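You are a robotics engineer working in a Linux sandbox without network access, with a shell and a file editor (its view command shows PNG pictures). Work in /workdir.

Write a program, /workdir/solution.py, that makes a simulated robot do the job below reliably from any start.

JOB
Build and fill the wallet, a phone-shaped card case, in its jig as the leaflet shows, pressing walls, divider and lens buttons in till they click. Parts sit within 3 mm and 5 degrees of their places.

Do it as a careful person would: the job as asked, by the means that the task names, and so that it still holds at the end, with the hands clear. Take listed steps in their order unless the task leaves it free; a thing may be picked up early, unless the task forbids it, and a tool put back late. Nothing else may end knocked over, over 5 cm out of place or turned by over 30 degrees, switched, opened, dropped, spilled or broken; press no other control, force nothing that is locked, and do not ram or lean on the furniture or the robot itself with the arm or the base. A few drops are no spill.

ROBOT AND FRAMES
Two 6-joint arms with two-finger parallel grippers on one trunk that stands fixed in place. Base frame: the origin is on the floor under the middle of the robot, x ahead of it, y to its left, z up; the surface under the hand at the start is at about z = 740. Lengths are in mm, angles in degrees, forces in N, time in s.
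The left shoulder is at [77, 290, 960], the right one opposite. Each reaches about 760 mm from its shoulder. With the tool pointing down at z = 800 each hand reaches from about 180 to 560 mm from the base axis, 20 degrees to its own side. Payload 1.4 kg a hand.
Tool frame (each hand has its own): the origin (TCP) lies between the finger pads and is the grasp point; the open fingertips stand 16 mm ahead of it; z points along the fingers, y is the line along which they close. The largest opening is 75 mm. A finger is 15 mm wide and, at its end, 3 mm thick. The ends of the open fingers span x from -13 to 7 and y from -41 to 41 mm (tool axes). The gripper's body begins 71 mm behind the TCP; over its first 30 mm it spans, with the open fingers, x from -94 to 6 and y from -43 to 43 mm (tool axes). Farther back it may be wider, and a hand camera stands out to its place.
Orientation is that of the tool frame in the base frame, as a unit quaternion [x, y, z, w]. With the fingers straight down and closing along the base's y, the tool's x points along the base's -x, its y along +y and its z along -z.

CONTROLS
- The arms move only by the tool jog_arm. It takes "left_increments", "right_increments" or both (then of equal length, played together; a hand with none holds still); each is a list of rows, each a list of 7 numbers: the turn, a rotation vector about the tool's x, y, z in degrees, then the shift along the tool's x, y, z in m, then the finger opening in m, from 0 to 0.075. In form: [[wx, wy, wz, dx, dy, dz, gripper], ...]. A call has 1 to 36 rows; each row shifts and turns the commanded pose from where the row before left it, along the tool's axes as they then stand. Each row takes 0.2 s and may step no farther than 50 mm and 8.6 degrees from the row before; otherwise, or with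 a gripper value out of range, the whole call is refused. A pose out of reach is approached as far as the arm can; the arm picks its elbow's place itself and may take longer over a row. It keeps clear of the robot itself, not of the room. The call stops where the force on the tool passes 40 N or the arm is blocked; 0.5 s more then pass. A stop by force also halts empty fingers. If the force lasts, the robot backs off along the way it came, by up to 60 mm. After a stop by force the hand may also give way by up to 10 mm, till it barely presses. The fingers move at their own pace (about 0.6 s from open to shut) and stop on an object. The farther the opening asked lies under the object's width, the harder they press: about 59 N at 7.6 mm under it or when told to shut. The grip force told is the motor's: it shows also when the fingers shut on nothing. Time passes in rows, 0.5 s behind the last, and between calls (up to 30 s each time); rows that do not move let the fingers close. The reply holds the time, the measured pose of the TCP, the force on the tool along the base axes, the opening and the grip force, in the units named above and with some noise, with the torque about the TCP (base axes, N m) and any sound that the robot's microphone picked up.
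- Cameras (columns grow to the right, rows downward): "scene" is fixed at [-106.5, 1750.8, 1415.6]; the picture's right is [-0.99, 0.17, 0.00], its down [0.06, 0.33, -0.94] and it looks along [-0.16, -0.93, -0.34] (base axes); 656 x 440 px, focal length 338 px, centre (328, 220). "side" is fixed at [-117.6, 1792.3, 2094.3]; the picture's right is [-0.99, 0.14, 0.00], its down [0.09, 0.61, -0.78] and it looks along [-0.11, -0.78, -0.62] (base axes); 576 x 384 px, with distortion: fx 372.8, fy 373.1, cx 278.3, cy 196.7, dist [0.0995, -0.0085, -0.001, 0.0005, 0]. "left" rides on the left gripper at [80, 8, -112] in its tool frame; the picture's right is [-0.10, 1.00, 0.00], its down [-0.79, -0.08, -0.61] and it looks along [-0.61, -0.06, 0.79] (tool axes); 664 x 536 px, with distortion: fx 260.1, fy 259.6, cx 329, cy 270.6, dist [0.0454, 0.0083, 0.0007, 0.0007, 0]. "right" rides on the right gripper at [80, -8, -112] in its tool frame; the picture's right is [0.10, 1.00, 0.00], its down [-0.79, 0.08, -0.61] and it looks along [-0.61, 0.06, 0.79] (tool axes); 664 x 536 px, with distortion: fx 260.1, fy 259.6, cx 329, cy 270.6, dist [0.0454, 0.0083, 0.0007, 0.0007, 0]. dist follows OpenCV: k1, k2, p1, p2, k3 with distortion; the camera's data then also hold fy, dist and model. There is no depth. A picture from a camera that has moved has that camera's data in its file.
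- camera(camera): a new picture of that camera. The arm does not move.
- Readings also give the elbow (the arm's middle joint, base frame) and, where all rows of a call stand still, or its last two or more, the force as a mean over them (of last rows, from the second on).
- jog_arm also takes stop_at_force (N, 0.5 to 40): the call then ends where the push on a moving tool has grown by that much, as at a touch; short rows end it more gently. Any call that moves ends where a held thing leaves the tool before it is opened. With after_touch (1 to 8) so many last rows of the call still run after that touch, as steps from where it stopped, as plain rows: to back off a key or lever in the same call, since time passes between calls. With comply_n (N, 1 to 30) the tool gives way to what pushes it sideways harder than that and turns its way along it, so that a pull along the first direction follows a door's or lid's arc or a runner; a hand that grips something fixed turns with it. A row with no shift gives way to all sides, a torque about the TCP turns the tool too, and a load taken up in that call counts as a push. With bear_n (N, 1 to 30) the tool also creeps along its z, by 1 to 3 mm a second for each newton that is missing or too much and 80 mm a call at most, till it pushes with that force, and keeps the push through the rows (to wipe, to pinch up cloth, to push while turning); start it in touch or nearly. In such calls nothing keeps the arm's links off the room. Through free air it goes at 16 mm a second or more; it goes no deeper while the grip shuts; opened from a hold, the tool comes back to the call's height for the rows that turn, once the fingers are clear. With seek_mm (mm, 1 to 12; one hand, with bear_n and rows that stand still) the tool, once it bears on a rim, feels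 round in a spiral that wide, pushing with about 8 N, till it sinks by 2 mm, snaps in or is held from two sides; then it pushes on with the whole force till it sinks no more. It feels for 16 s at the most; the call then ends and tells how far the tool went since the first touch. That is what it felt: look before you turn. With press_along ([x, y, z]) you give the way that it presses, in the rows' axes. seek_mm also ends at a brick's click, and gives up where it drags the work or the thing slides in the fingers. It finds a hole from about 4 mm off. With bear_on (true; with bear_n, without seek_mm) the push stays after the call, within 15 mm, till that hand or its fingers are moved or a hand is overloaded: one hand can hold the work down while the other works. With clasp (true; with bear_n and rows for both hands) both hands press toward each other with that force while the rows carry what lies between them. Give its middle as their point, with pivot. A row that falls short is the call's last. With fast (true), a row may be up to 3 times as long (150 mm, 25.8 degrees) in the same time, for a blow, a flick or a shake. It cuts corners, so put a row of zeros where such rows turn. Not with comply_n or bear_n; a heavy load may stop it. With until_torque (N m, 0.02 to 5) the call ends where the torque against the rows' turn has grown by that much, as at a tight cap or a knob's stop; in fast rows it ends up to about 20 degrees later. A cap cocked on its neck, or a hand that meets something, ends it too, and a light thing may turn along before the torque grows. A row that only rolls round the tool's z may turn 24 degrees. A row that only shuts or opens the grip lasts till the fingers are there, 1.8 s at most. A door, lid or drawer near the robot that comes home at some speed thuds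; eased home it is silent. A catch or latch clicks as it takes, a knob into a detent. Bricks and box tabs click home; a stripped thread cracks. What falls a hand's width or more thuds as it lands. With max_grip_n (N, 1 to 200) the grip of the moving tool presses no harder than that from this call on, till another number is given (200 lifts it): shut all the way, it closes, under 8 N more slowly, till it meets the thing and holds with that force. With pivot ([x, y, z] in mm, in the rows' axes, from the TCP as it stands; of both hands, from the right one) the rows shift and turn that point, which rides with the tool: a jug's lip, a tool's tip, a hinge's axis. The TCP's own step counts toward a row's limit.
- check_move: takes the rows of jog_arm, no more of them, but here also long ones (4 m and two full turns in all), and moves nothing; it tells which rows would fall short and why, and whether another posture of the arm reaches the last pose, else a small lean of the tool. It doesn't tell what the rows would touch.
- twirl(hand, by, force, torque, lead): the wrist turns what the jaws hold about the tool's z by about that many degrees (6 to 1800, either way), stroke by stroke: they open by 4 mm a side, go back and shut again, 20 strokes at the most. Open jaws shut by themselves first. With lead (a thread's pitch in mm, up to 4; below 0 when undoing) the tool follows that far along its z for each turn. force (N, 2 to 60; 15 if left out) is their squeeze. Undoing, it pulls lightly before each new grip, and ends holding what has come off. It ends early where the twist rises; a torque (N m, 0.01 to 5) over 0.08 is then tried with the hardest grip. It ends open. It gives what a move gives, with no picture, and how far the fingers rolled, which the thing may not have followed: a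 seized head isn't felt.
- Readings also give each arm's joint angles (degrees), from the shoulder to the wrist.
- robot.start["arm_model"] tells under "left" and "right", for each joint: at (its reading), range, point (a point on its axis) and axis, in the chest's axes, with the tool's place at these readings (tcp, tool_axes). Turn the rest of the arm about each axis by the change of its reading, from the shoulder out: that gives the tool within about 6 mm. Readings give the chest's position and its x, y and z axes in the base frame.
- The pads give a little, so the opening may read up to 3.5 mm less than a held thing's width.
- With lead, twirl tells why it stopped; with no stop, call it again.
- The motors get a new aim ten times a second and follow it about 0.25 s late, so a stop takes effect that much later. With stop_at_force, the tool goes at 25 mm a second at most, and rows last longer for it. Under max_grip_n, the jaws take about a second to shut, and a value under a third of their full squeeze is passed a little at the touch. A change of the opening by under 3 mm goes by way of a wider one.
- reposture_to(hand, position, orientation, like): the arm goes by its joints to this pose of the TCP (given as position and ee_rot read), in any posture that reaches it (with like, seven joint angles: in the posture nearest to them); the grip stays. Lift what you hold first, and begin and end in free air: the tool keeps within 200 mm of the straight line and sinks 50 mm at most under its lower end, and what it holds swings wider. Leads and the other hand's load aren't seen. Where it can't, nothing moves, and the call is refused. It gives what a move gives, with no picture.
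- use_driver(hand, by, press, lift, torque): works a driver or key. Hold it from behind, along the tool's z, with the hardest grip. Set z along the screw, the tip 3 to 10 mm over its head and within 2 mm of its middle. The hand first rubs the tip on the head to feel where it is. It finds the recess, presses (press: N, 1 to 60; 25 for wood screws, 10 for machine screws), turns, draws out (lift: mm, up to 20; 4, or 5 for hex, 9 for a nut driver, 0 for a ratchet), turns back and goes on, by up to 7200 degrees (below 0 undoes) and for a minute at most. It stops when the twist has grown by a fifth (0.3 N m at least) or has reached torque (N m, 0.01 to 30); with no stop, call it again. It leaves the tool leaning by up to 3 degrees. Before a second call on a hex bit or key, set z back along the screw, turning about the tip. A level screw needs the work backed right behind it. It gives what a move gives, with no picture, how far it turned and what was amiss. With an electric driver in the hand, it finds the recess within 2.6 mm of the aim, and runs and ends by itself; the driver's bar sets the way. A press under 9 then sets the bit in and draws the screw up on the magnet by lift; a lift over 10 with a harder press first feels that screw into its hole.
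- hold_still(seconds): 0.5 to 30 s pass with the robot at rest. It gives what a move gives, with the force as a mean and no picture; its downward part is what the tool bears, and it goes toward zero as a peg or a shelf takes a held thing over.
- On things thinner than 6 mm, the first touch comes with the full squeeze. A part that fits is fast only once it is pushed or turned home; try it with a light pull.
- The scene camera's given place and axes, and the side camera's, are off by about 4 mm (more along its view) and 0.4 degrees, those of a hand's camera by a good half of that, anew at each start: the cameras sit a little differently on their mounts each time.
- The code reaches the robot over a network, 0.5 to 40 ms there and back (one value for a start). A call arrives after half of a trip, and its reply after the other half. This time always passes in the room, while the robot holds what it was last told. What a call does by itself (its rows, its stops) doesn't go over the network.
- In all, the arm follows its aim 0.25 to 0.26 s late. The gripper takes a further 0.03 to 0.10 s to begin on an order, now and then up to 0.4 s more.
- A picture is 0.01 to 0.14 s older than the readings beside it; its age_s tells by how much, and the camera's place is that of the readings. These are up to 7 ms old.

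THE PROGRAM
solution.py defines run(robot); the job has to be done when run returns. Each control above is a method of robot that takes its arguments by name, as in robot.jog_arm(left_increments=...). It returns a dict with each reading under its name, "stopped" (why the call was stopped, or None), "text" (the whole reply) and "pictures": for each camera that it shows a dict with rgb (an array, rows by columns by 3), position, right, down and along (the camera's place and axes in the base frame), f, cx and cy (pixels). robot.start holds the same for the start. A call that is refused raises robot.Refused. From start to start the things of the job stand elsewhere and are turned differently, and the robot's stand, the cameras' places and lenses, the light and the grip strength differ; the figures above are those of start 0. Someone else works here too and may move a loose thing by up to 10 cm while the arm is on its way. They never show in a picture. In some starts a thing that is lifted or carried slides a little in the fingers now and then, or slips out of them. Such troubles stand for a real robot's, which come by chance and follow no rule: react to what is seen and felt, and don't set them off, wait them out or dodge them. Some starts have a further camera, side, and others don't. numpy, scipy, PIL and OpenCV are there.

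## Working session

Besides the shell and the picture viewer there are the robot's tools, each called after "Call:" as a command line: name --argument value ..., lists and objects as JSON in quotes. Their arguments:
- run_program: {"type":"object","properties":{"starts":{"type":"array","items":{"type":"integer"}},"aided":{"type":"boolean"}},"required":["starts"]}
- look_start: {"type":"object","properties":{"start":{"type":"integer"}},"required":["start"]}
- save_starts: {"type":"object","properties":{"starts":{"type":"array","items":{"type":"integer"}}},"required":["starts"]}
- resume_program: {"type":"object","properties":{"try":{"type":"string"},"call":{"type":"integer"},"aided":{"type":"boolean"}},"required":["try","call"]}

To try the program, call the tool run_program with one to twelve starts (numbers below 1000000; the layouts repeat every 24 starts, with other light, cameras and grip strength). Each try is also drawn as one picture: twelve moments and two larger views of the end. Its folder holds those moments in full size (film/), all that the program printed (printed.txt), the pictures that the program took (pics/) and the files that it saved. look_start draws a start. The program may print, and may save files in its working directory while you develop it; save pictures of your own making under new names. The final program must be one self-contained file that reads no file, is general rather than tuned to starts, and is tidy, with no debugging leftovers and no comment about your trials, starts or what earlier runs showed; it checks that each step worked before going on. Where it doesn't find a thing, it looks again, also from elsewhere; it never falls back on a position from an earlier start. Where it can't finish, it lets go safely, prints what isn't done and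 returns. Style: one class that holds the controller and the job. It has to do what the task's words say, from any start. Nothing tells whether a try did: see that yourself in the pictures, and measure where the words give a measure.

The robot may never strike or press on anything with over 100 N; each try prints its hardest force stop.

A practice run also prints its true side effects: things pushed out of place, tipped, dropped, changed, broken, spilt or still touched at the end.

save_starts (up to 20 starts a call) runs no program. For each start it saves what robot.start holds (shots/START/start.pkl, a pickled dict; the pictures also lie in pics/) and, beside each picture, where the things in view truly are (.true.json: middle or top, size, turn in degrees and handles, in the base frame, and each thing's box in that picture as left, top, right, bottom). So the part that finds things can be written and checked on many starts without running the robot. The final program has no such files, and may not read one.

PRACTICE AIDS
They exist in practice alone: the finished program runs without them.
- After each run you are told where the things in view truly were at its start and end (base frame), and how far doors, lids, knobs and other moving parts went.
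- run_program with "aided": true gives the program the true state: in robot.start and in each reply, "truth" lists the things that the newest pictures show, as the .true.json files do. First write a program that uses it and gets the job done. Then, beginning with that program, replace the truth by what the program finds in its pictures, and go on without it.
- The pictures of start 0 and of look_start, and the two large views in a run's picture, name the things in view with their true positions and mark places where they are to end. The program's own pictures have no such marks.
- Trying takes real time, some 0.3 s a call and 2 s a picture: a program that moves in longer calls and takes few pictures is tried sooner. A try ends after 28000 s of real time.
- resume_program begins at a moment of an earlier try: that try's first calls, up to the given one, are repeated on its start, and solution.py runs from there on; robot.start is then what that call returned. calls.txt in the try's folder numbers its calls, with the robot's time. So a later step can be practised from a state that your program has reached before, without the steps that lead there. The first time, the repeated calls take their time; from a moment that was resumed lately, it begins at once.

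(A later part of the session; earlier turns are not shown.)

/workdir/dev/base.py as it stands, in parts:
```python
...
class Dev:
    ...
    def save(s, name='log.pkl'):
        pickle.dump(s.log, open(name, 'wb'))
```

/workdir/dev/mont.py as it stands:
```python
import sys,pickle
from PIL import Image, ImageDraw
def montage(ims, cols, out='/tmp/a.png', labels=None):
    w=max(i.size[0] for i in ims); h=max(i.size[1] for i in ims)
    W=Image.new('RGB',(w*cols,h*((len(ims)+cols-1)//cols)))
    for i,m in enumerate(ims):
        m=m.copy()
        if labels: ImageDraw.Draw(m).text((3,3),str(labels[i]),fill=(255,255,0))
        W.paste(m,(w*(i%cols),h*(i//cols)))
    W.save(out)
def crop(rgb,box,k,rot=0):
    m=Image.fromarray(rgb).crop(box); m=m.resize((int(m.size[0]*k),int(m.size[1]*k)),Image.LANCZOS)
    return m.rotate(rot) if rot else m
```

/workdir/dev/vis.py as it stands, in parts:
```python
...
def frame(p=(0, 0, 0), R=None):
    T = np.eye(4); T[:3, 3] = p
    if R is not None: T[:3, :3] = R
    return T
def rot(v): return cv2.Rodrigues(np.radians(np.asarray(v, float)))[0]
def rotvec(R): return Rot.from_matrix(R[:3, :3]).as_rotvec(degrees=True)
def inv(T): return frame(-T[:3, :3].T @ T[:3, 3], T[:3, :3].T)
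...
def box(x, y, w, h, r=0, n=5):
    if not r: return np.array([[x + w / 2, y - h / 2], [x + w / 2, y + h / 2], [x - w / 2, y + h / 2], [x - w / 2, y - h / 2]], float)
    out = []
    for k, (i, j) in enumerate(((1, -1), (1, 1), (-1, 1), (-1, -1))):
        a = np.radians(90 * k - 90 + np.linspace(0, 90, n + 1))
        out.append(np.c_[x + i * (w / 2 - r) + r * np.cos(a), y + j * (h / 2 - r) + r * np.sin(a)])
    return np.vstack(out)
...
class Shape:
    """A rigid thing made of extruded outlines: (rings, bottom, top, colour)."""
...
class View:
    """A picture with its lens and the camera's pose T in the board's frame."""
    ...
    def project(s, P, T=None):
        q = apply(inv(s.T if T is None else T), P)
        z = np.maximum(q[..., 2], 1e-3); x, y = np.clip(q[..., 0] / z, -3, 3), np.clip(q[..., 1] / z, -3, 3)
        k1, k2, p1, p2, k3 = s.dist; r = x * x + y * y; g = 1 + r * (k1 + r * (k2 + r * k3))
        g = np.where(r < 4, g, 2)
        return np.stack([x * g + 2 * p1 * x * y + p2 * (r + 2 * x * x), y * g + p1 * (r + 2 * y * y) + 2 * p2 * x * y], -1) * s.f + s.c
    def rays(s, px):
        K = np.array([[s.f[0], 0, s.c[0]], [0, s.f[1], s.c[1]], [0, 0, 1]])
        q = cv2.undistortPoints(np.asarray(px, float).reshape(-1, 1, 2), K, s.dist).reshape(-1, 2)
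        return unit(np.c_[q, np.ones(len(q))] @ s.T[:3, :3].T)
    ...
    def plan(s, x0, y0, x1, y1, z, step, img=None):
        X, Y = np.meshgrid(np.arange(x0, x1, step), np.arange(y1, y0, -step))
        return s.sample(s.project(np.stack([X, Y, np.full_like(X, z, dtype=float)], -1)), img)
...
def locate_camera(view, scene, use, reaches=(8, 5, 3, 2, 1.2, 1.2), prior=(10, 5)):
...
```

Call:
run_program --starts '[3]'

```text
start 3: the program ran to its end; ended at 83 s after 85 calls; force stops 0; side effects: none; picture: runs/005_start3/film.png
truly, at the start (base frame, mm): sim pocket insert middle [459.0, -45.0, 759.0], turned 0.0 degrees; red sim card middle [287.0, 10.0, 756.0], turned -90.0 degrees; green sim card middle [287.0, -45.0, 756.0], turned -90.0 degrees; orange eject pin middle [287.0, -103.0, 757.0], turned -90.0 degrees; yellow travel card middle [283.0, -295.0, 756.0], turned -90.0 degrees; purple travel card middle [363.0, -295.0, 756.0], turned -90.0 degrees; blue wallet cover middle [455.0, -248.0, 761.0], turned -90.0 degrees; long wall strip middle [229.0, 49.0, 751.0], turned -175.0 degrees; long wall strip middle [407.0, 278.0, 751.0], turned -54.0 degrees; white end wall middle [465.0, 31.0, 753.0], turned -130.0 degrees; grey end wall middle [229.0, -92.0, 748.0], turned -51.0 degrees; divider strip middle [479.0, 261.0, 753.0], turned 159.0 degrees; black lens button middle [217.0, -207.0, 745.0], turned 160.0 degrees; black lens button middle [347.0, -410.0, 745.0], turned -74.0 degrees; slotted wallet back middle [375.0, -45.0, 751.0], turned -90.0 degrees; wallet parts board middle [375.0, -45.0, 748.0], turned -90.0 degrees
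truly, at the end (base frame, mm): sim pocket insert middle [459.0, -45.0, 759.0], turned 0.0 degrees; red sim card middle [287.0, 10.0, 756.0], turned -90.0 degrees; green sim card middle [287.0, -45.0, 756.0], turned -90.0 degrees; orange eject pin middle [287.0, -103.0, 757.0], turned -90.0 degrees; yellow travel card middle [283.0, -295.0, 756.0], turned -90.0 degrees; purple travel card middle [363.0, -295.0, 756.0], turned -90.0 degrees; blue wallet cover middle [455.0, -248.0, 761.0], turned -90.0 degrees; long wall strip middle [229.0, 49.0, 751.0], turned -175.0 degrees; long wall strip middle [407.0, 278.0, 751.0], turned -54.0 degrees; white end wall middle [465.0, 31.0, 753.0], turned -130.0 degrees; grey end wall middle [229.0, -92.0, 748.0], turned -51.0 degrees; divider strip middle [479.0, 261.0, 753.0], turned 159.0 degrees; black lens button middle [217.0, -207.0, 745.0], turned 160.0 degrees; black lens button middle [347.0, -410.0, 745.0], turned -74.0 degrees; slotted wallet back middle [375.0, -45.0, 751.0], turned -90.0 degrees; wallet parts board middle [375.0, -45.0, 748.0], turned -90.0 degrees
.2] F [-5.3, -2.3, -0.5] gap 0.0 None t 48.0
right go [380. -45. 810.] err [0.9 3.7 6. ] [ 0.8 -0.5  0.1] F [0.6, -0.1, 0.8] gap 0.0 None t 49.1
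right go [ 380. -150.  810.] err [-0.3  2.2 -1.9] [ 0.1  0.5 -0.2] F [2.8, 2.0, 0.5] gap 0.0 None t 50.2
right go [ 380. -260.  810.] err [ 0.   1.7 -1.6] [ 0.1  0.6 -0.2] F [3.1, 0.4, 0.5] gap 0.0 None t 51.4
right go [ 460. -260.  810.] err [-0.7  1.4  3.4] [ 0.1 -0.6 -0.2] F [-1.9, 0.1, 0.7] gap 0.0 None t 52.3
right go [ 460. -150.  810.] err [-1.  -1.3  3.6] [ 0.3 -0.5  0.1] F [0.5, -0.8, -0.3] gap 0.0 None t 53.5
right go [450. -45. 810.] err [-0.6 -1.   4. ] [ 0.6 -0.3  0.1] F [-5.3, -4.5, -0.4] gap 0.0 None t 54.6
right go [415.  -50.7 800. ] err [-1.9 -1.1 -5.2] [-0.5  0.8 -0.8] F [3.2, 2.2, -0.6] gap 0.0 None t 56.8
right go [ 428.1 -108.   800. ] err [-0.9  1.4 -3. ] [-0.5  0.3 -0.4] F [3.9, 2.3, -1.3] gap 0.0 None t 57.7
right go [ 449.1 -185.1  800. ] err [-0.6  2.8  3.6] [ 0.5 -0.1  0.7] F [-3.4, -0.9, -0.2] gap 0.0 None t 61.4
right go [410. -45. 795.] err [ 0.6 -1.7  4.7] [ 0.  -0.8 -0.6] F [0.2, -0.4, 0.4] gap 0.0 None t 63.6
right go [ 410. -100.  795.] err [-1.5 -0.5 -3.2] [-0.7  0.3 -0.1] F [4.5, 1.8, -0.7] gap 0.0 None t 64.5
right go [ 469.8 -300.   800. ] err [-0.4  0.2 -3.9] [-0.   0.5 -0.4] F [0.9, 0.0, -0.2] gap 0.0 None t 66.3
right go [400. -45. 880.] err [ 1.  -0.9  4. ] [ 0.1 -0.8  0.3] F [-5.4, -3.5, -0.2] gap 0.0 None t 68.2
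right go [ 300. -330.  950.] err [ 3.4 -2.   0. ] [-0.7 -0.1  0. ] F [3.8, 0.3, 1.0] gap 0.0 None t 70.4
left go [400. 200. 900.] err [-1.8 -1.1  1.8] [-0.6  0.2 -0.2] F [-2.8, 1.4, -1.6] gap 0.0 None t 72.1
left go [380. 180. 810.] err [ 2.  -2.8  5.4] [-0.8 -0.3 -0.2] F [0.9, 0.7, 1.6] gap 0.0 None t 73.2
left go [380.  80. 810.] err [-0.6 -1.4  3.5] [-0.9 -0.1 -0.3] F [-3.0, 2.6, -0.1] gap 0.0 None t 74.4
left go [410.   0. 810.] err [ 0.2 -3.   5.1] [-0.9 -0.1 -0.2] F [-6.2, 5.3, -1.0] gap 0.0 None t 75.5
left go [460.  80. 810.] err [-0.3 -4.   4.2] [-0.6 -0.3  0. ] F [-4.9, 1.7, -0.4] gap 0.0 None t 76.6
left go [460. 180. 810.] err [-1.6 -3.5 -3.1] [0.  0.7 0. ] F [4.3, -1.2, -1.0] gap 0.0 None t 77.8
UNREACHABLE left [415.        -39.2820323 800.       ]
left go [415.   80.7 800. ] err [-1.   0.7 -2.5] [0.  0.5 0.7] F [2.9, -2.1, 0.2] gap 0.0 None t 79.9
left go [380. 100. 880.] err [ 1.4 -3.1 -3. ] [-0.1 -0.1 -0.7] F [4.2, -2.5, -1.0] gap 0.0 None t 82.1
left go [400. 200. 900.] err [ 2.1 -1.3 -3.3] [0.3 0.2 0.1] F [0.0, -0.7, -0.5] gap 0.0 None t 83.2
```

```bash
cd /workdir; python3 -c "
exec(open('dev/mont.py').read())
L=pickle.load(open('runs/005_start3/log.pkl','rb'))
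ims=[list(l[2]['pictures'].values())[0]['rgb'] for l in L]
print(len(L),[l[3][l[1]+'_finger_gap'] for l in L])
montage([crop(ims[i],(0,0,664,536),1) for i in (0,4,9,10,11,12)],3,labels=(0,4,9,10,11,12))
"
```

```text
33 [75.0, 54.0, 25.0, 10.0, 0.0, 75.0, 54.0, 25.0, 10.0, 0.0, 75.0, 75.0, 75.0, 0.0, 0.0, 0.0, 0.0, 0.0, 0.0, 0.0, 0.0, 0.0, 0.0, 0.0, 0.0, 0.0, 0.0, 0.0, 0.0, 0.0, 0.0, 0.0, 0.0]
```

View /tmp/a.png

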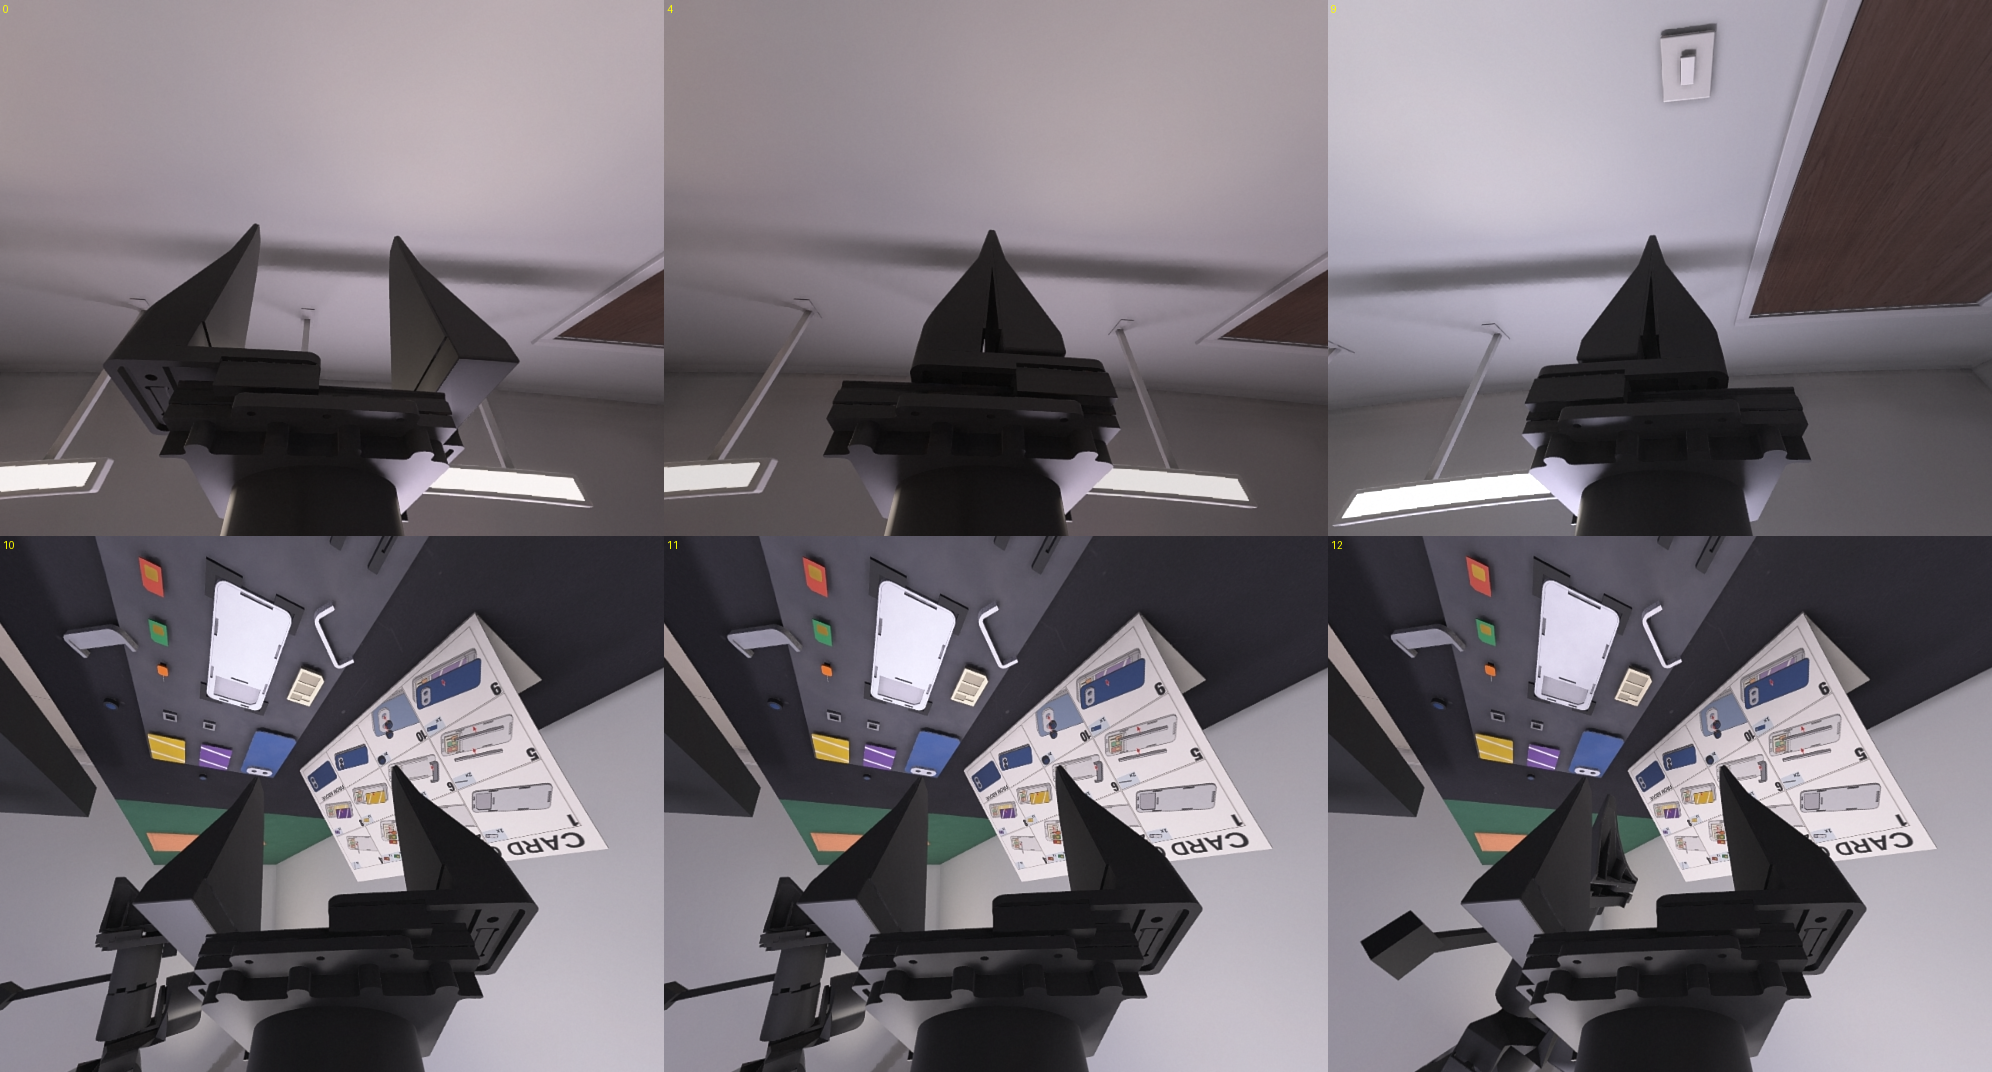

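```bash
cd /workdir; grep -n -A1 RESET runs/005_start3/printed.txt | cut -c1-220; cat > dev/geo0.py <<'EOF'
exec(open('dev/vis.py').read()); exec(open('dev/mont.py').read())
np.set_printoptions(suppress=True,linewidth=200,precision=2)
L=pickle.load(open('runs/005_start3/log.pkl','rb'))
B=frame([375,-45,0],rot([0,0,-90]))
I=np.eye(4)
scene=[(Shape([([box(0,0,620,250)],740,749,(80,80,88))]),I),
 (Shape([([box(0,0,162,76,12)],749,753,(215,215,220))]),I),
 (Shape([([box(250,-92,85.6,54,3)],756,756.8,(220,180,50))]),I),
 (Shape([([box(250,-12,85.6,54,3)],756,756.8,(120,60,160))]),I),
 (Shape([([box(203,80,162,76,12)],758,761,(60,90,150))]),I),
 (Shape([([box(0,-88,25,15)],756,756.8,(50,140,80))]),I),
 (Shape([([box(-55,-88,25,15)],756,756.8,(180,60,50))]),I),
 (Shape([([box(0,84,58,36)],756,762,(210,200,170))]),I)]
V={}
for i,l in enumerate(L):
    if i<13: continue
    v=View(list(l[2]['pictures'].values())[0]); v.T=inv(B)@v.read; V[i]=v
    T0=v.T.copy()
    locate_camera(v,scene,range(8),(25,20,14,10,6,4))
    r=locate_camera(v,scene,range(8),(6,4,3,2,1.5,1.5))
    print(i,l[1],r['n'],round(r['w']),round(r['rms'],2),v.T[:3,3],'d',v.T[:3,3]-T0[:3,3],rotvec(v.T@inv(T0)))
pickle.dump({i:v.T for i,v in V.items()},open('dev/poses005.pkl','wb'))
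def grid(im,x0,y0,x1,y1,step,every=10):
    im=Image.fromarray(np.clip(im,0,255).astype(np.uint8)); d=ImageDraw.Draw(im)
    for x in np.arange(np.ceil(x0/every)*every,x1,every):
        for y in np.arange(np.ceil(y0/every)*every,y1,every):
            X,Y=(x-x0)/step,(y1-y)/step; d.line([X-2,Y,X+2,Y],fill=(255,0,0)); d.line([X,Y-2,X,Y+2],fill=(255,0,0))
        d.text(((x-x0)/step-6,0),'%d'%x,fill=(255,255,0))
    for y in np.arange(np.ceil(y0/every)*every,y1,every): d.text((0,(y1-y)/step-5),'%d'%y,fill=(255,255,0))
    return im
a=(-90,-46,90,46)
grid(V[22].plan(*a,753,.1),*a,.1).save('/tmp/a.png')
EOF
python3 dev/geo0.py
```

```text
13 right 678 318 0.34 [  7.25 -71.14 926.  ] d [ 0.95  4.06 -0.3 ] [ 0.25 -1.13 -0.24]
14 right 918 521 0.38 [110.96 -69.95 921.41] d [0.26 4.95 1.51] [-0.41 -0.75 -0.09]
15 right 832 496 0.34 [219.77 -69.56 922.86] d [-1.33  4.44  2.16] [-0.45 -0.34 -0.11]
16 right 532 316 0.37 [218.66   7.54 926.94] d [-2.94  4.54  2.94] [-0.26 -0.34  0.03]
17 right 576 340 0.39 [114.98   7.21 926.39] d [-0.12  4.51  1.89] [-0.3  -0.5   0.11]
18 right 467 297 0.29 [  8.4   -3.54 925.41] d [-1.5   3.26  0.51] [ 0.35 -1.28 -0.24]
19 right 691 295 0.45 [ 78.85   9.27 908.62] d [0.15 3.87 1.42] [-0.87 -0.94 -0.15]
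20 right 727 340 0.38 [156.84   9.04 887.42] d [-0.06  3.54  2.62] [-1.23 -1.01  0.05]
21 right 582 289 0.4 [ 61.2   19.11 902.34] d [3.3  3.31 2.14] [-0.43 -0.48  0.27]
22 right 551 304 0.29 [  9.59 -41.59 909.08] d [ 0.99  4.81 -0.82] [ 0.32 -1.12 -0.26]
23 right 632 335 0.34 [ 61.97 -41.73 903.98] d [-0.03  4.57  0.28] [-0.14 -1.12 -0.2 ]
24 right 321 172 0.35 [257.97 -20.81 871.1 ] d [-4.23  4.59  6.6 ] [-1.99 -0.53 -0.8 ]
25 right 740 456 0.32 [  9.61 -51.65 994.92] d [0.41 4.35 0.72] [-0.02 -0.97  0.05]
26 left 412 253 0.33 [-237.27  -72.33  924.35] d [-5.87  0.37 -2.65] [ 0.7   1.73 -0.04]
27 left 656 362 0.37 [-134.46  -73.82  923.7 ] d [-1.16  1.58 -1.3 ] [0.67 2.7  0.43]
28 left 545 359 0.32 [-54.69 -43.67 921.87] d [-3.09  0.73 -5.33] [1.58 2.47 0.29]
29 left 351 232 0.32 [-130.      3.78  923.96] d [-0.1  -1.02 -1.74] [1.16 2.71 0.5 ]
30 left 194 132 0.27 [-234.47    5.01  917.2 ] d [-5.67 -0.39 -2.6 ] [ 0.8   1.33 -0.28]
31 left 1108 467 0.36 [-200.29   11.47  913.63] d [-1.89  5.47  3.83] [-0.11  2.77  0.36]
32 left 752 457 0.33 [-149.81  -73.72  987.4 ] d [ 0.79 -0.42 -1.6 ] [0.68 2.81 0.24]
```

View /tmp/a.png

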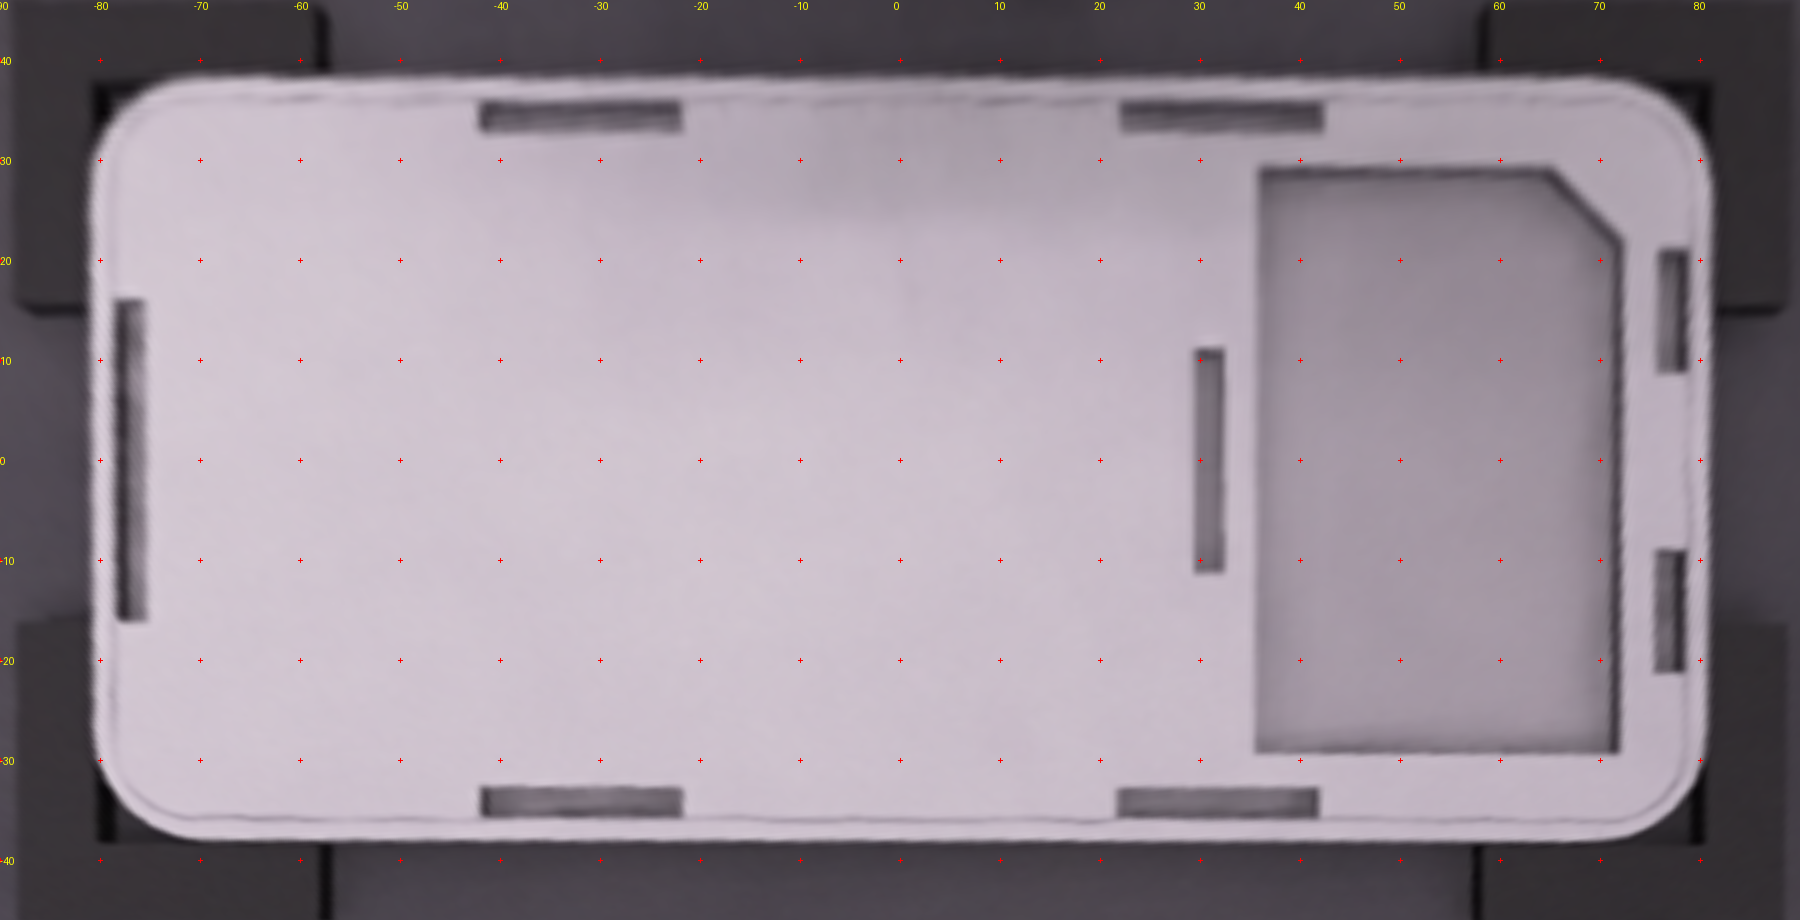

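```bash
cd /workdir; cat > dev/geo1.py <<'EOF'
exec(open('dev/vis.py').read()); exec(open('dev/mont.py').read())
np.set_printoptions(suppress=True,linewidth=200,precision=2)
L=pickle.load(open('runs/005_start3/log.pkl','rb')); PO=pickle.load(open('dev/poses005.pkl','rb'))
V={}
for i in PO:
    V[i]=View(list(L[i][2]['pictures'].values())[0]); V[i].T=PO[i]
def grid(im,x0,y0,x1,y1,step,every=10,gain=1):
    im=Image.fromarray(np.clip(im*gain,0,255).astype(np.uint8)); d=ImageDraw.Draw(im)
    for x in np.arange(np.ceil(x0/every)*every,x1,every):
        for y in np.arange(np.ceil(y0/every)*every,y1,every):
            X,Y=(x-x0)/step,(y1-y)/step; d.line([X-1,Y,X+1,Y],fill=(255,0,0)); d.line([X,Y-1,X,Y+1],fill=(255,0,0))
        d.text(((x-x0)/step-6,0),'%d'%x,fill=(255,255,0))
    for y in np.arange(np.ceil(y0/every)*every,y1,every): d.text((0,(y1-y)/step-5),'%d'%y,fill=(255,255,0))
    return im
def G(i,a,z,step,gain=1,every=10): return grid(V[i].plan(*a,z,step),*a,step,every,gain)
EOF
python3 -c "
exec(open('dev/geo1.py').read())
montage([G(26,(-290,-125,-50,0),753,.25,2),G(30,(-290,0,-50,125),753,.25,2),G(14,(40,-125,280,0),755,.25,1.6),G(16,(90,5,330,130),761,.25,1.6)],2)
montage([G(13,(-75,-105,75,-70),756.8,.08),G(18,(-75,62,75,106),762,.08)],1,'/tmp/b.png')
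"
```

```text
(no output)
```

View /tmp/a.png

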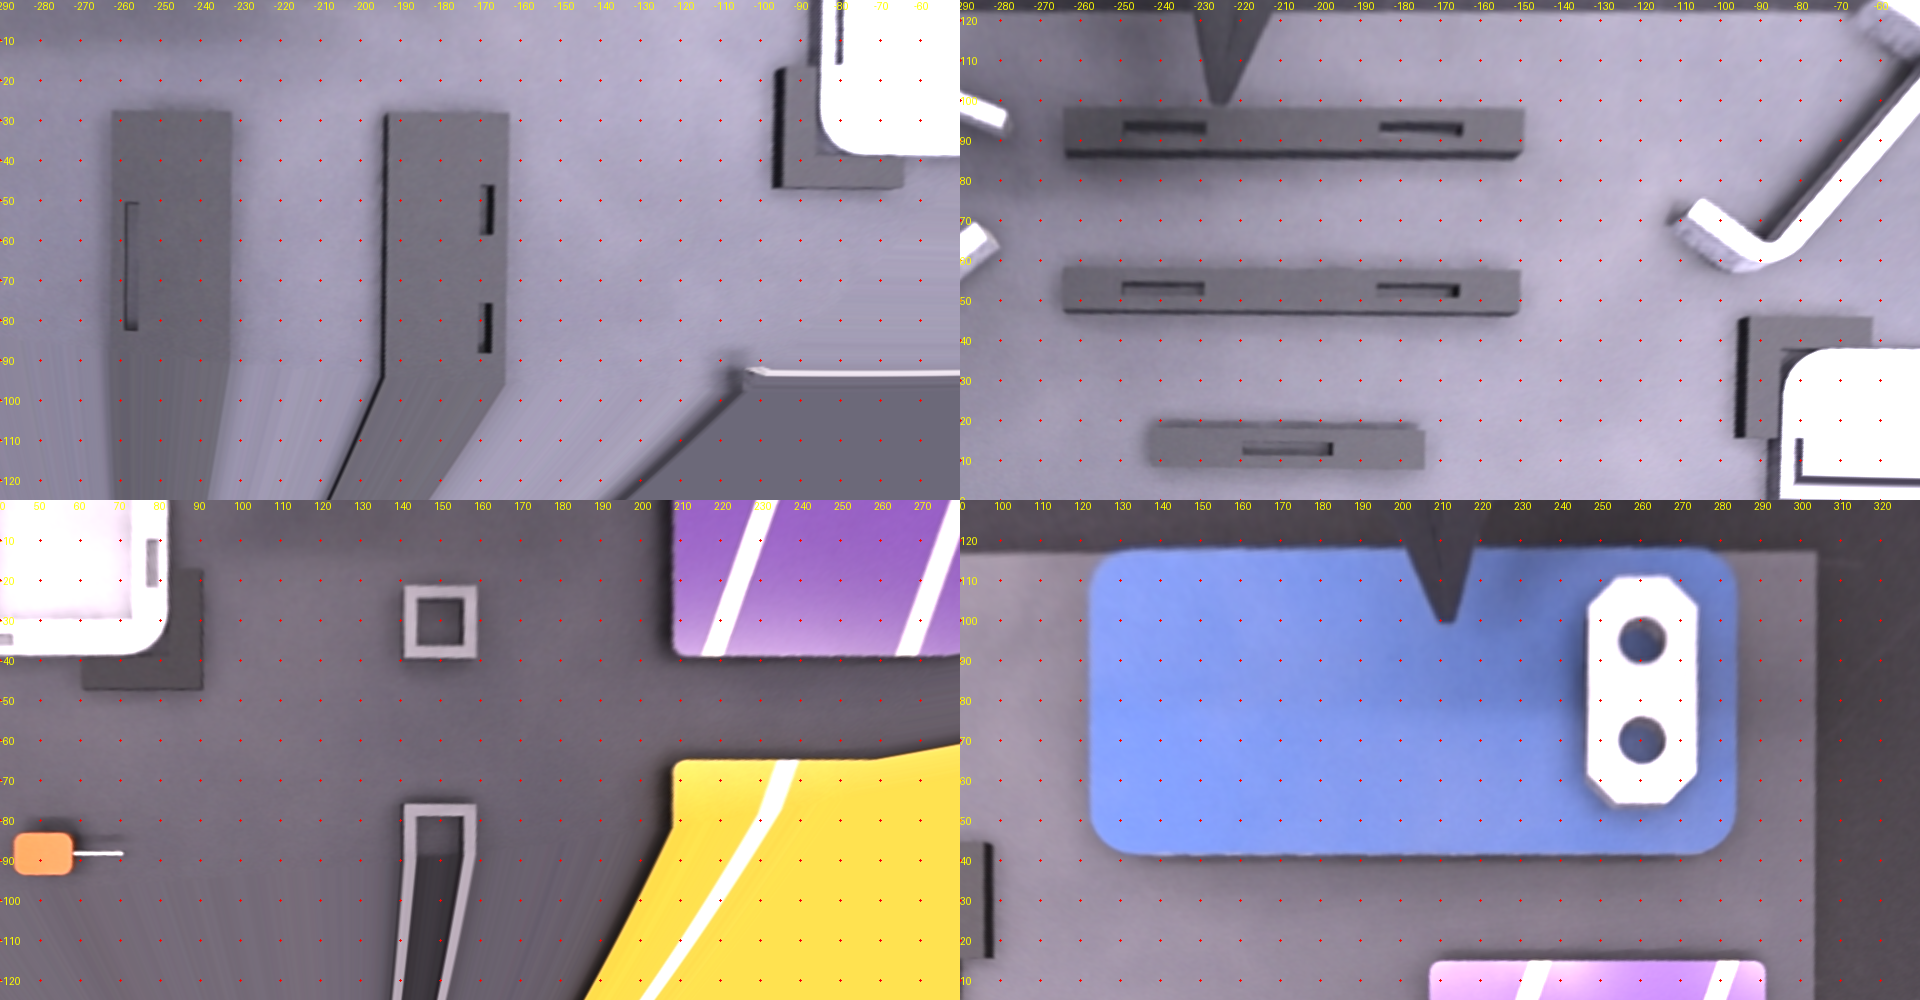

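View /tmp/b.png

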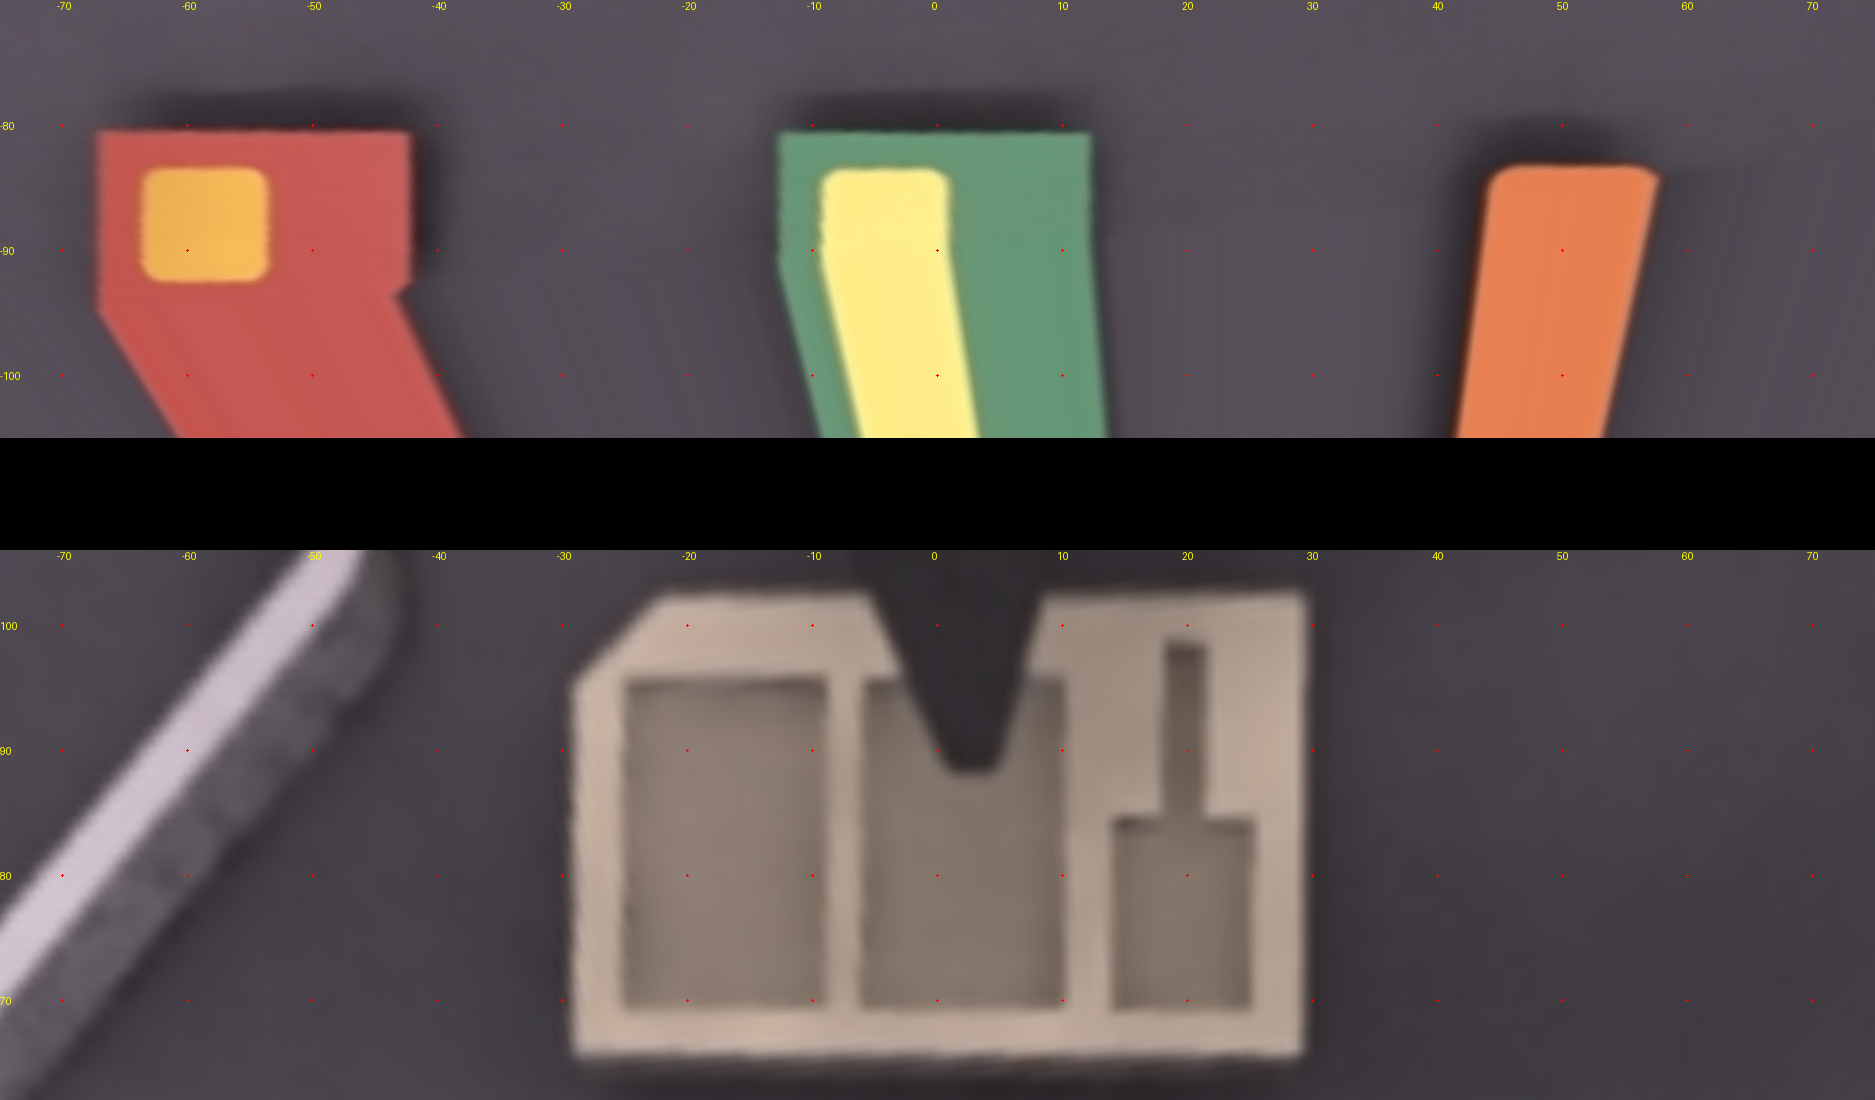

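```bash
cd /workdir; cat > /tmp/t.py <<'EOF'
exec(open('dev/geo1.py').read())
from scipy.optimize import least_squares
def toolview(i):
    h=L[i][1]; v=View(list(L[i][2]['pictures'].values())[0]); r=L[i][3]
    W=frame(r[h+'_position'],Rot.from_quat(r[h+'_ee_rot']).as_matrix()); v.T=inv(W)@v.read; return v
for i in (0,1,5,6): print(toolview(i).T[:3].ravel().round(4).tolist())
for base in (0,5):
  tips=[]
  for i in range(base,base+4):
    v=toolview(i); g=v.img.mean(2)[215:262,230:430]; bg=cv2.dilate(g,np.ones((15,31)))
    k=8; m=cv2.resize(g/bg,None,fx=k,fy=k,interpolation=cv2.INTER_CUBIC)<.6
    n,lab=cv2.connectedComponents(m.astype(np.uint8)); out=[]
    for j in range(1,n):
        y,x=np.nonzero(lab==j)
        if len(y)<2000: continue
        s=y<y.min()+6; out.append([(x[s].mean()+.5)/k-.5+230,(y.min())/k-.5+215])
    out.sort(); tips.append((v,L[i][3][L[i][1]+'_finger_gap'],np.array(out)))
  def res(p): return np.concatenate([(v.project(np.array([[p[0],p[1]-g/2-p[3],p[2]],[p[0],p[1]+g/2+p[3],p[2]]]))-o).ravel() for v,g,o in tips])
  r=least_squares(res,[0,0,16,1]); print(r.x,r.fun)
def gi(i,b,k):
    im=np.array(crop(np.clip((L[i][2]['pictures'][L[i][1]]['rgb']/255.)**.55*255,0,255).astype(np.uint8),b,k)); im=Image.fromarray(im); d=ImageDraw.Draw(im)
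    for x in range(b[0],b[2],20):
        d.text(((x-b[0])*k,0),str(x),fill=(255,255,0))
        for y in range(b[1],b[3],20): d.ellipse([(x-b[0]+.5)*k-1,(y-b[1]+.5)*k-1,(x-b[0]+.5)*k+1,(y-b[1]+.5)*k+1],fill=(255,0,0))
    for y in range(b[1],b[3],20): d.text((0,(y-b[1])*k),str(y),fill=(255,255,0))
    return im
montage([gi(0,(100,220,540,420),2.25),gi(2,(100,220,540,420),2.25),gi(0,(220,215,420,305),4.9),gi(3,(220,215,420,305),4.9)],2)
EOF
python3 /tmp/t.py
```

```text
[0.096, -0.7874, -0.6089, 80.1836, 0.9954, 0.0765, 0.058, -7.7667, 0.0009, -0.6117, 0.7911, -112.2058]
[0.0959, -0.7877, -0.6086, 80.0675, 0.9954, 0.0766, 0.0578, -7.7672, 0.0011, -0.6113, 0.7914, -112.2865]
[-0.0979, -0.7875, -0.6085, 79.5154, 0.9952, -0.0773, -0.0601, 7.6963, 0.0003, -0.6115, 0.7912, -111.7395]
[-0.0989, -0.7871, -0.6088, 79.3513, 0.9951, -0.0781, -0.0607, 7.4965, 0.0003, -0.6118, 0.791, -111.6855]
[10.49 -2.16 15.27  1.67] [ 0.11  0.13  0.05  0.07  0.03 -0.01  0.14 -0.22 -0.09 -0.   -0.06  0.01 -0.08  0.1  -0.12 -0.09]
[ 6.87 -2.43 15.4   1.71] [-0.58  0.75 -0.56  0.35  0.16  0.56  0.04 -0.22  0.43 -0.15  0.32 -0.24  0.04 -0.41  0.15 -0.62]
```

View /tmp/a.png

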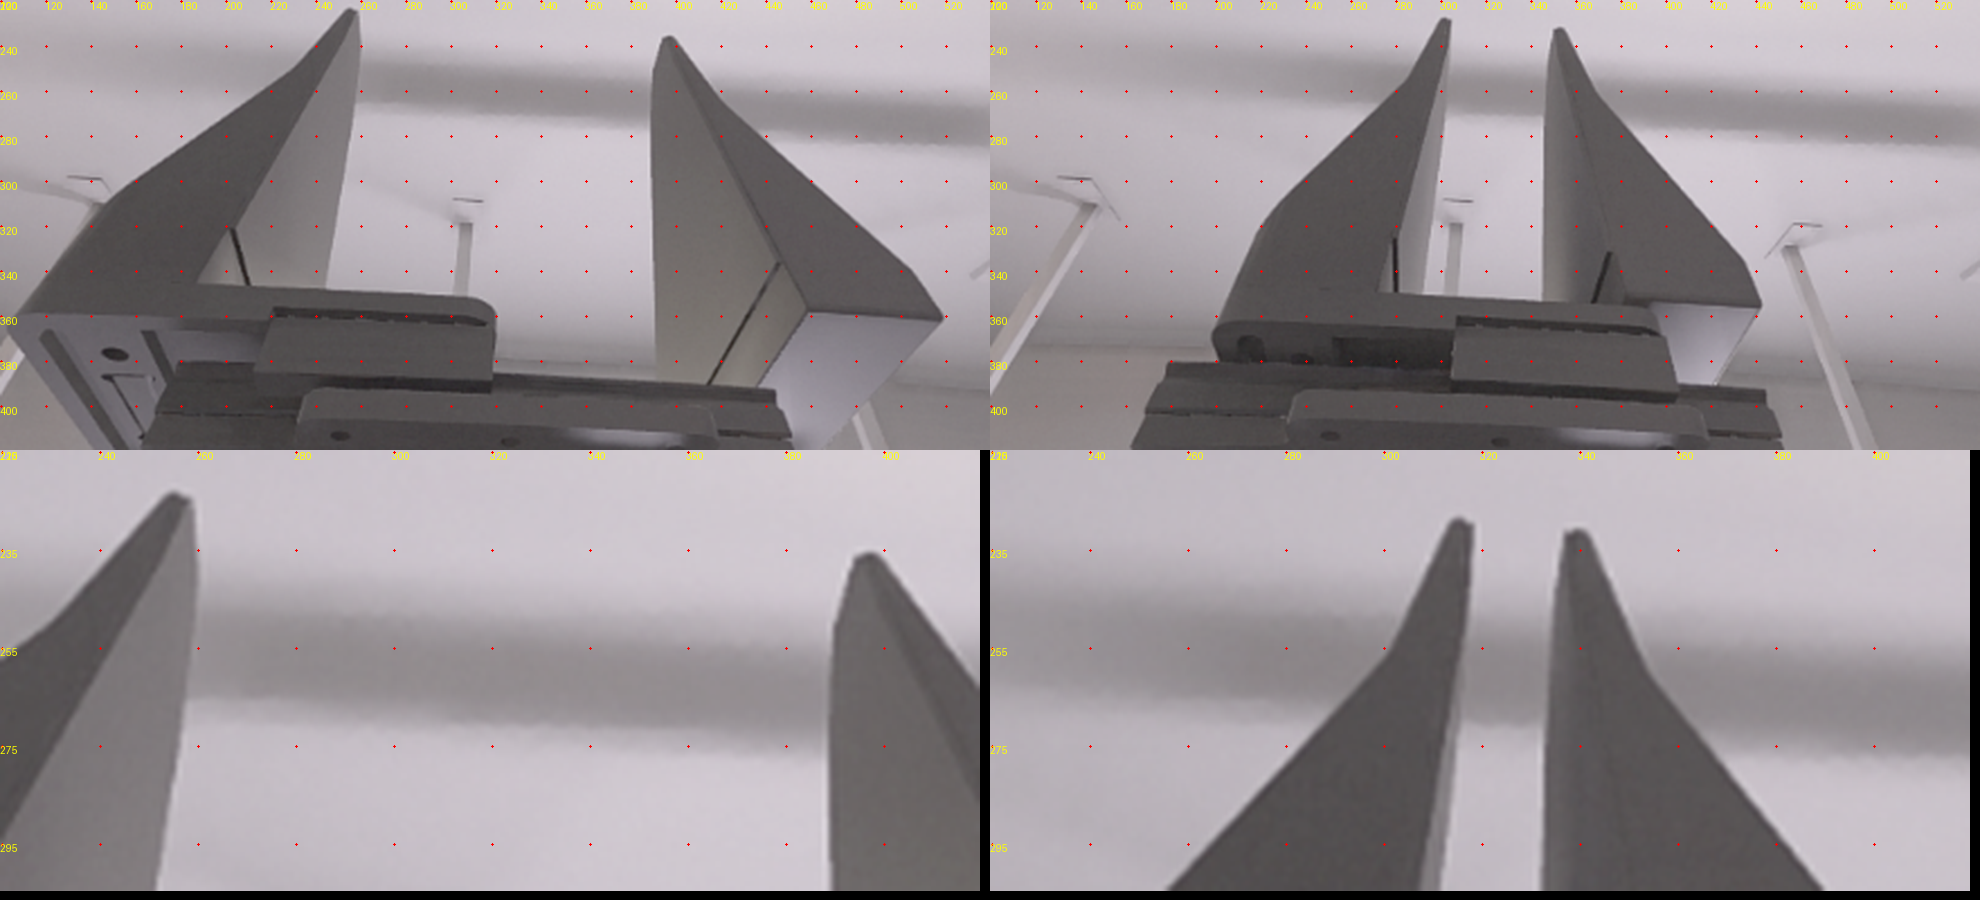

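```bash
cd /workdir; cat > /tmp/t.py <<'EOF'
exec(open('dev/geo1.py').read())
import glob
M={'left':[], 'right':[]}
for f in glob.glob('shots/*/start.pkl'):
    d=pickle.load(open(f,'rb'))
    for h in M:
        M[h].append(inv(frame(d[h+'_position'],Rot.from_quat(d[h+'_ee_rot']).as_matrix()))@View(d['pictures'][h]).read)
for h in M: print(h,np.mean(M[h],0)[:3].round(4).tolist(),np.std(M[h],0)[:3].max(0), rotvec(Rot.from_matrix(np.mean(M[h],0)[:3,:3]).as_matrix()))
print(set((tuple(pickle.load(open(f,'rb'))['pictures']['left']['dist']),pickle.load(open(f,'rb'))['pictures']['right']['cx']) for f in glob.glob('shots/*/start.pkl')))
def toolview(i):
    h=L[i][1]; v=View(list(L[i][2]['pictures'].values())[0]); v.T=np.mean(M[h],0); v.T[:3,3]+=[-3.5,2.16,.7]; return v
v=toolview(0); o=v.T[:3,3]
def ony(px,y):
    d=v.rays(px); return o+d*((y-o[1])/d[:,1])[:,None]
print('inner L',ony([(258.5,224.5),(260,240),(257,270),(251.5,305),(245,345),(220,290),(203,320),(188,343)],-37.5))
print('inner R',ony([(394,236),(389.5,250),(388.7,270),(389,305),(391.5,386),(399,240),(420,290),(446,335),(458,358)],37.5))
from scipy.optimize import least_squares
def tri(a,b,sg):
    v2=toolview(2)
    return least_squares(lambda p:np.r_[v.project(p+[0,sg*37.5,0])-a,v2.project(p+[0,sg*12.5,0])-b],[0,0,0.]).x
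for a,b,sg in [((232,250),(286,254),-1),((158,302),(222,313),-1),((105,362),(198,365),-1),((420,264),(371,263),1),((504,340),(435,334),1),((519,361),(443,355),1),((458,358),(382,352),1),((446,335),(375,330),1),((203,320),(279,325),-1),((319,358),(398,365),-1)]: print(a,tri(a,b,sg))
EOF
python3 /tmp/t.py
```

```text
left [[-0.0971, -0.7867, -0.6097, 79.6181], [0.9953, -0.0769, -0.0594, 7.6457], [-0.0002, -0.6126, 0.7904, -112.1051]] [0.   0.   0.   0.34] [-28.48 -31.38  91.74]
right [[0.0974, -0.787, -0.6092, 79.6972], [0.9952, 0.0769, 0.0598, -7.7625], [-0.0002, -0.6121, 0.7908, -111.7483]] [0.   0.   0.   0.36] [-30.58 -27.71  81.11]
{((np.float64(0.0454), np.float64(0.0083), np.float64(0.0007), np.float64(0.0007), np.float64(0.0)), 329.0)}
inner L [[  5.07 -37.5   17.84]
 [ -5.24 -37.5   18.49]
 [-17.85 -37.5    6.45]
 [-28.81 -37.5  -10.52]
 [-39.98 -37.5  -28.08]
 [ 11.39 -37.5  -42.8 ]
 [ 12.48 -37.5  -57.45]
 [ 14.04 -37.5  -66.86]]
inner R [[  6.55  37.5   15.39]
 [ -3.24  37.5   16.11]
 [-11.55  37.5    7.76]
 [-23.49  37.5   -8.57]
 [-45.65  37.5  -42.74]
 [  9.58  37.5    6.08]
 [  9.8   37.5  -32.95]
 [ 13.36  37.5  -57.95]
 [ 14.04  37.5  -66.55]]
(232, 250) [ 4.97 -6.66 -8.38]
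(158, 302) [ -6.87 -29.38 -34.99]
(105, 362) [  2.6  -24.92 -66.1 ]
(420, 264) [ 1.88 10.52 -4.45]
(504, 340) [  4.28  27.19 -50.36]
(519, 361) [  5.35  26.35 -59.62]
(458, 358) [  5.4    6.05 -60.24]
(446, 335) [  6.45   4.73 -52.13]
(203, 320) [  5.72  -3.33 -51.91]
(319, 358) [  4.72  35.76 -63.63]
```

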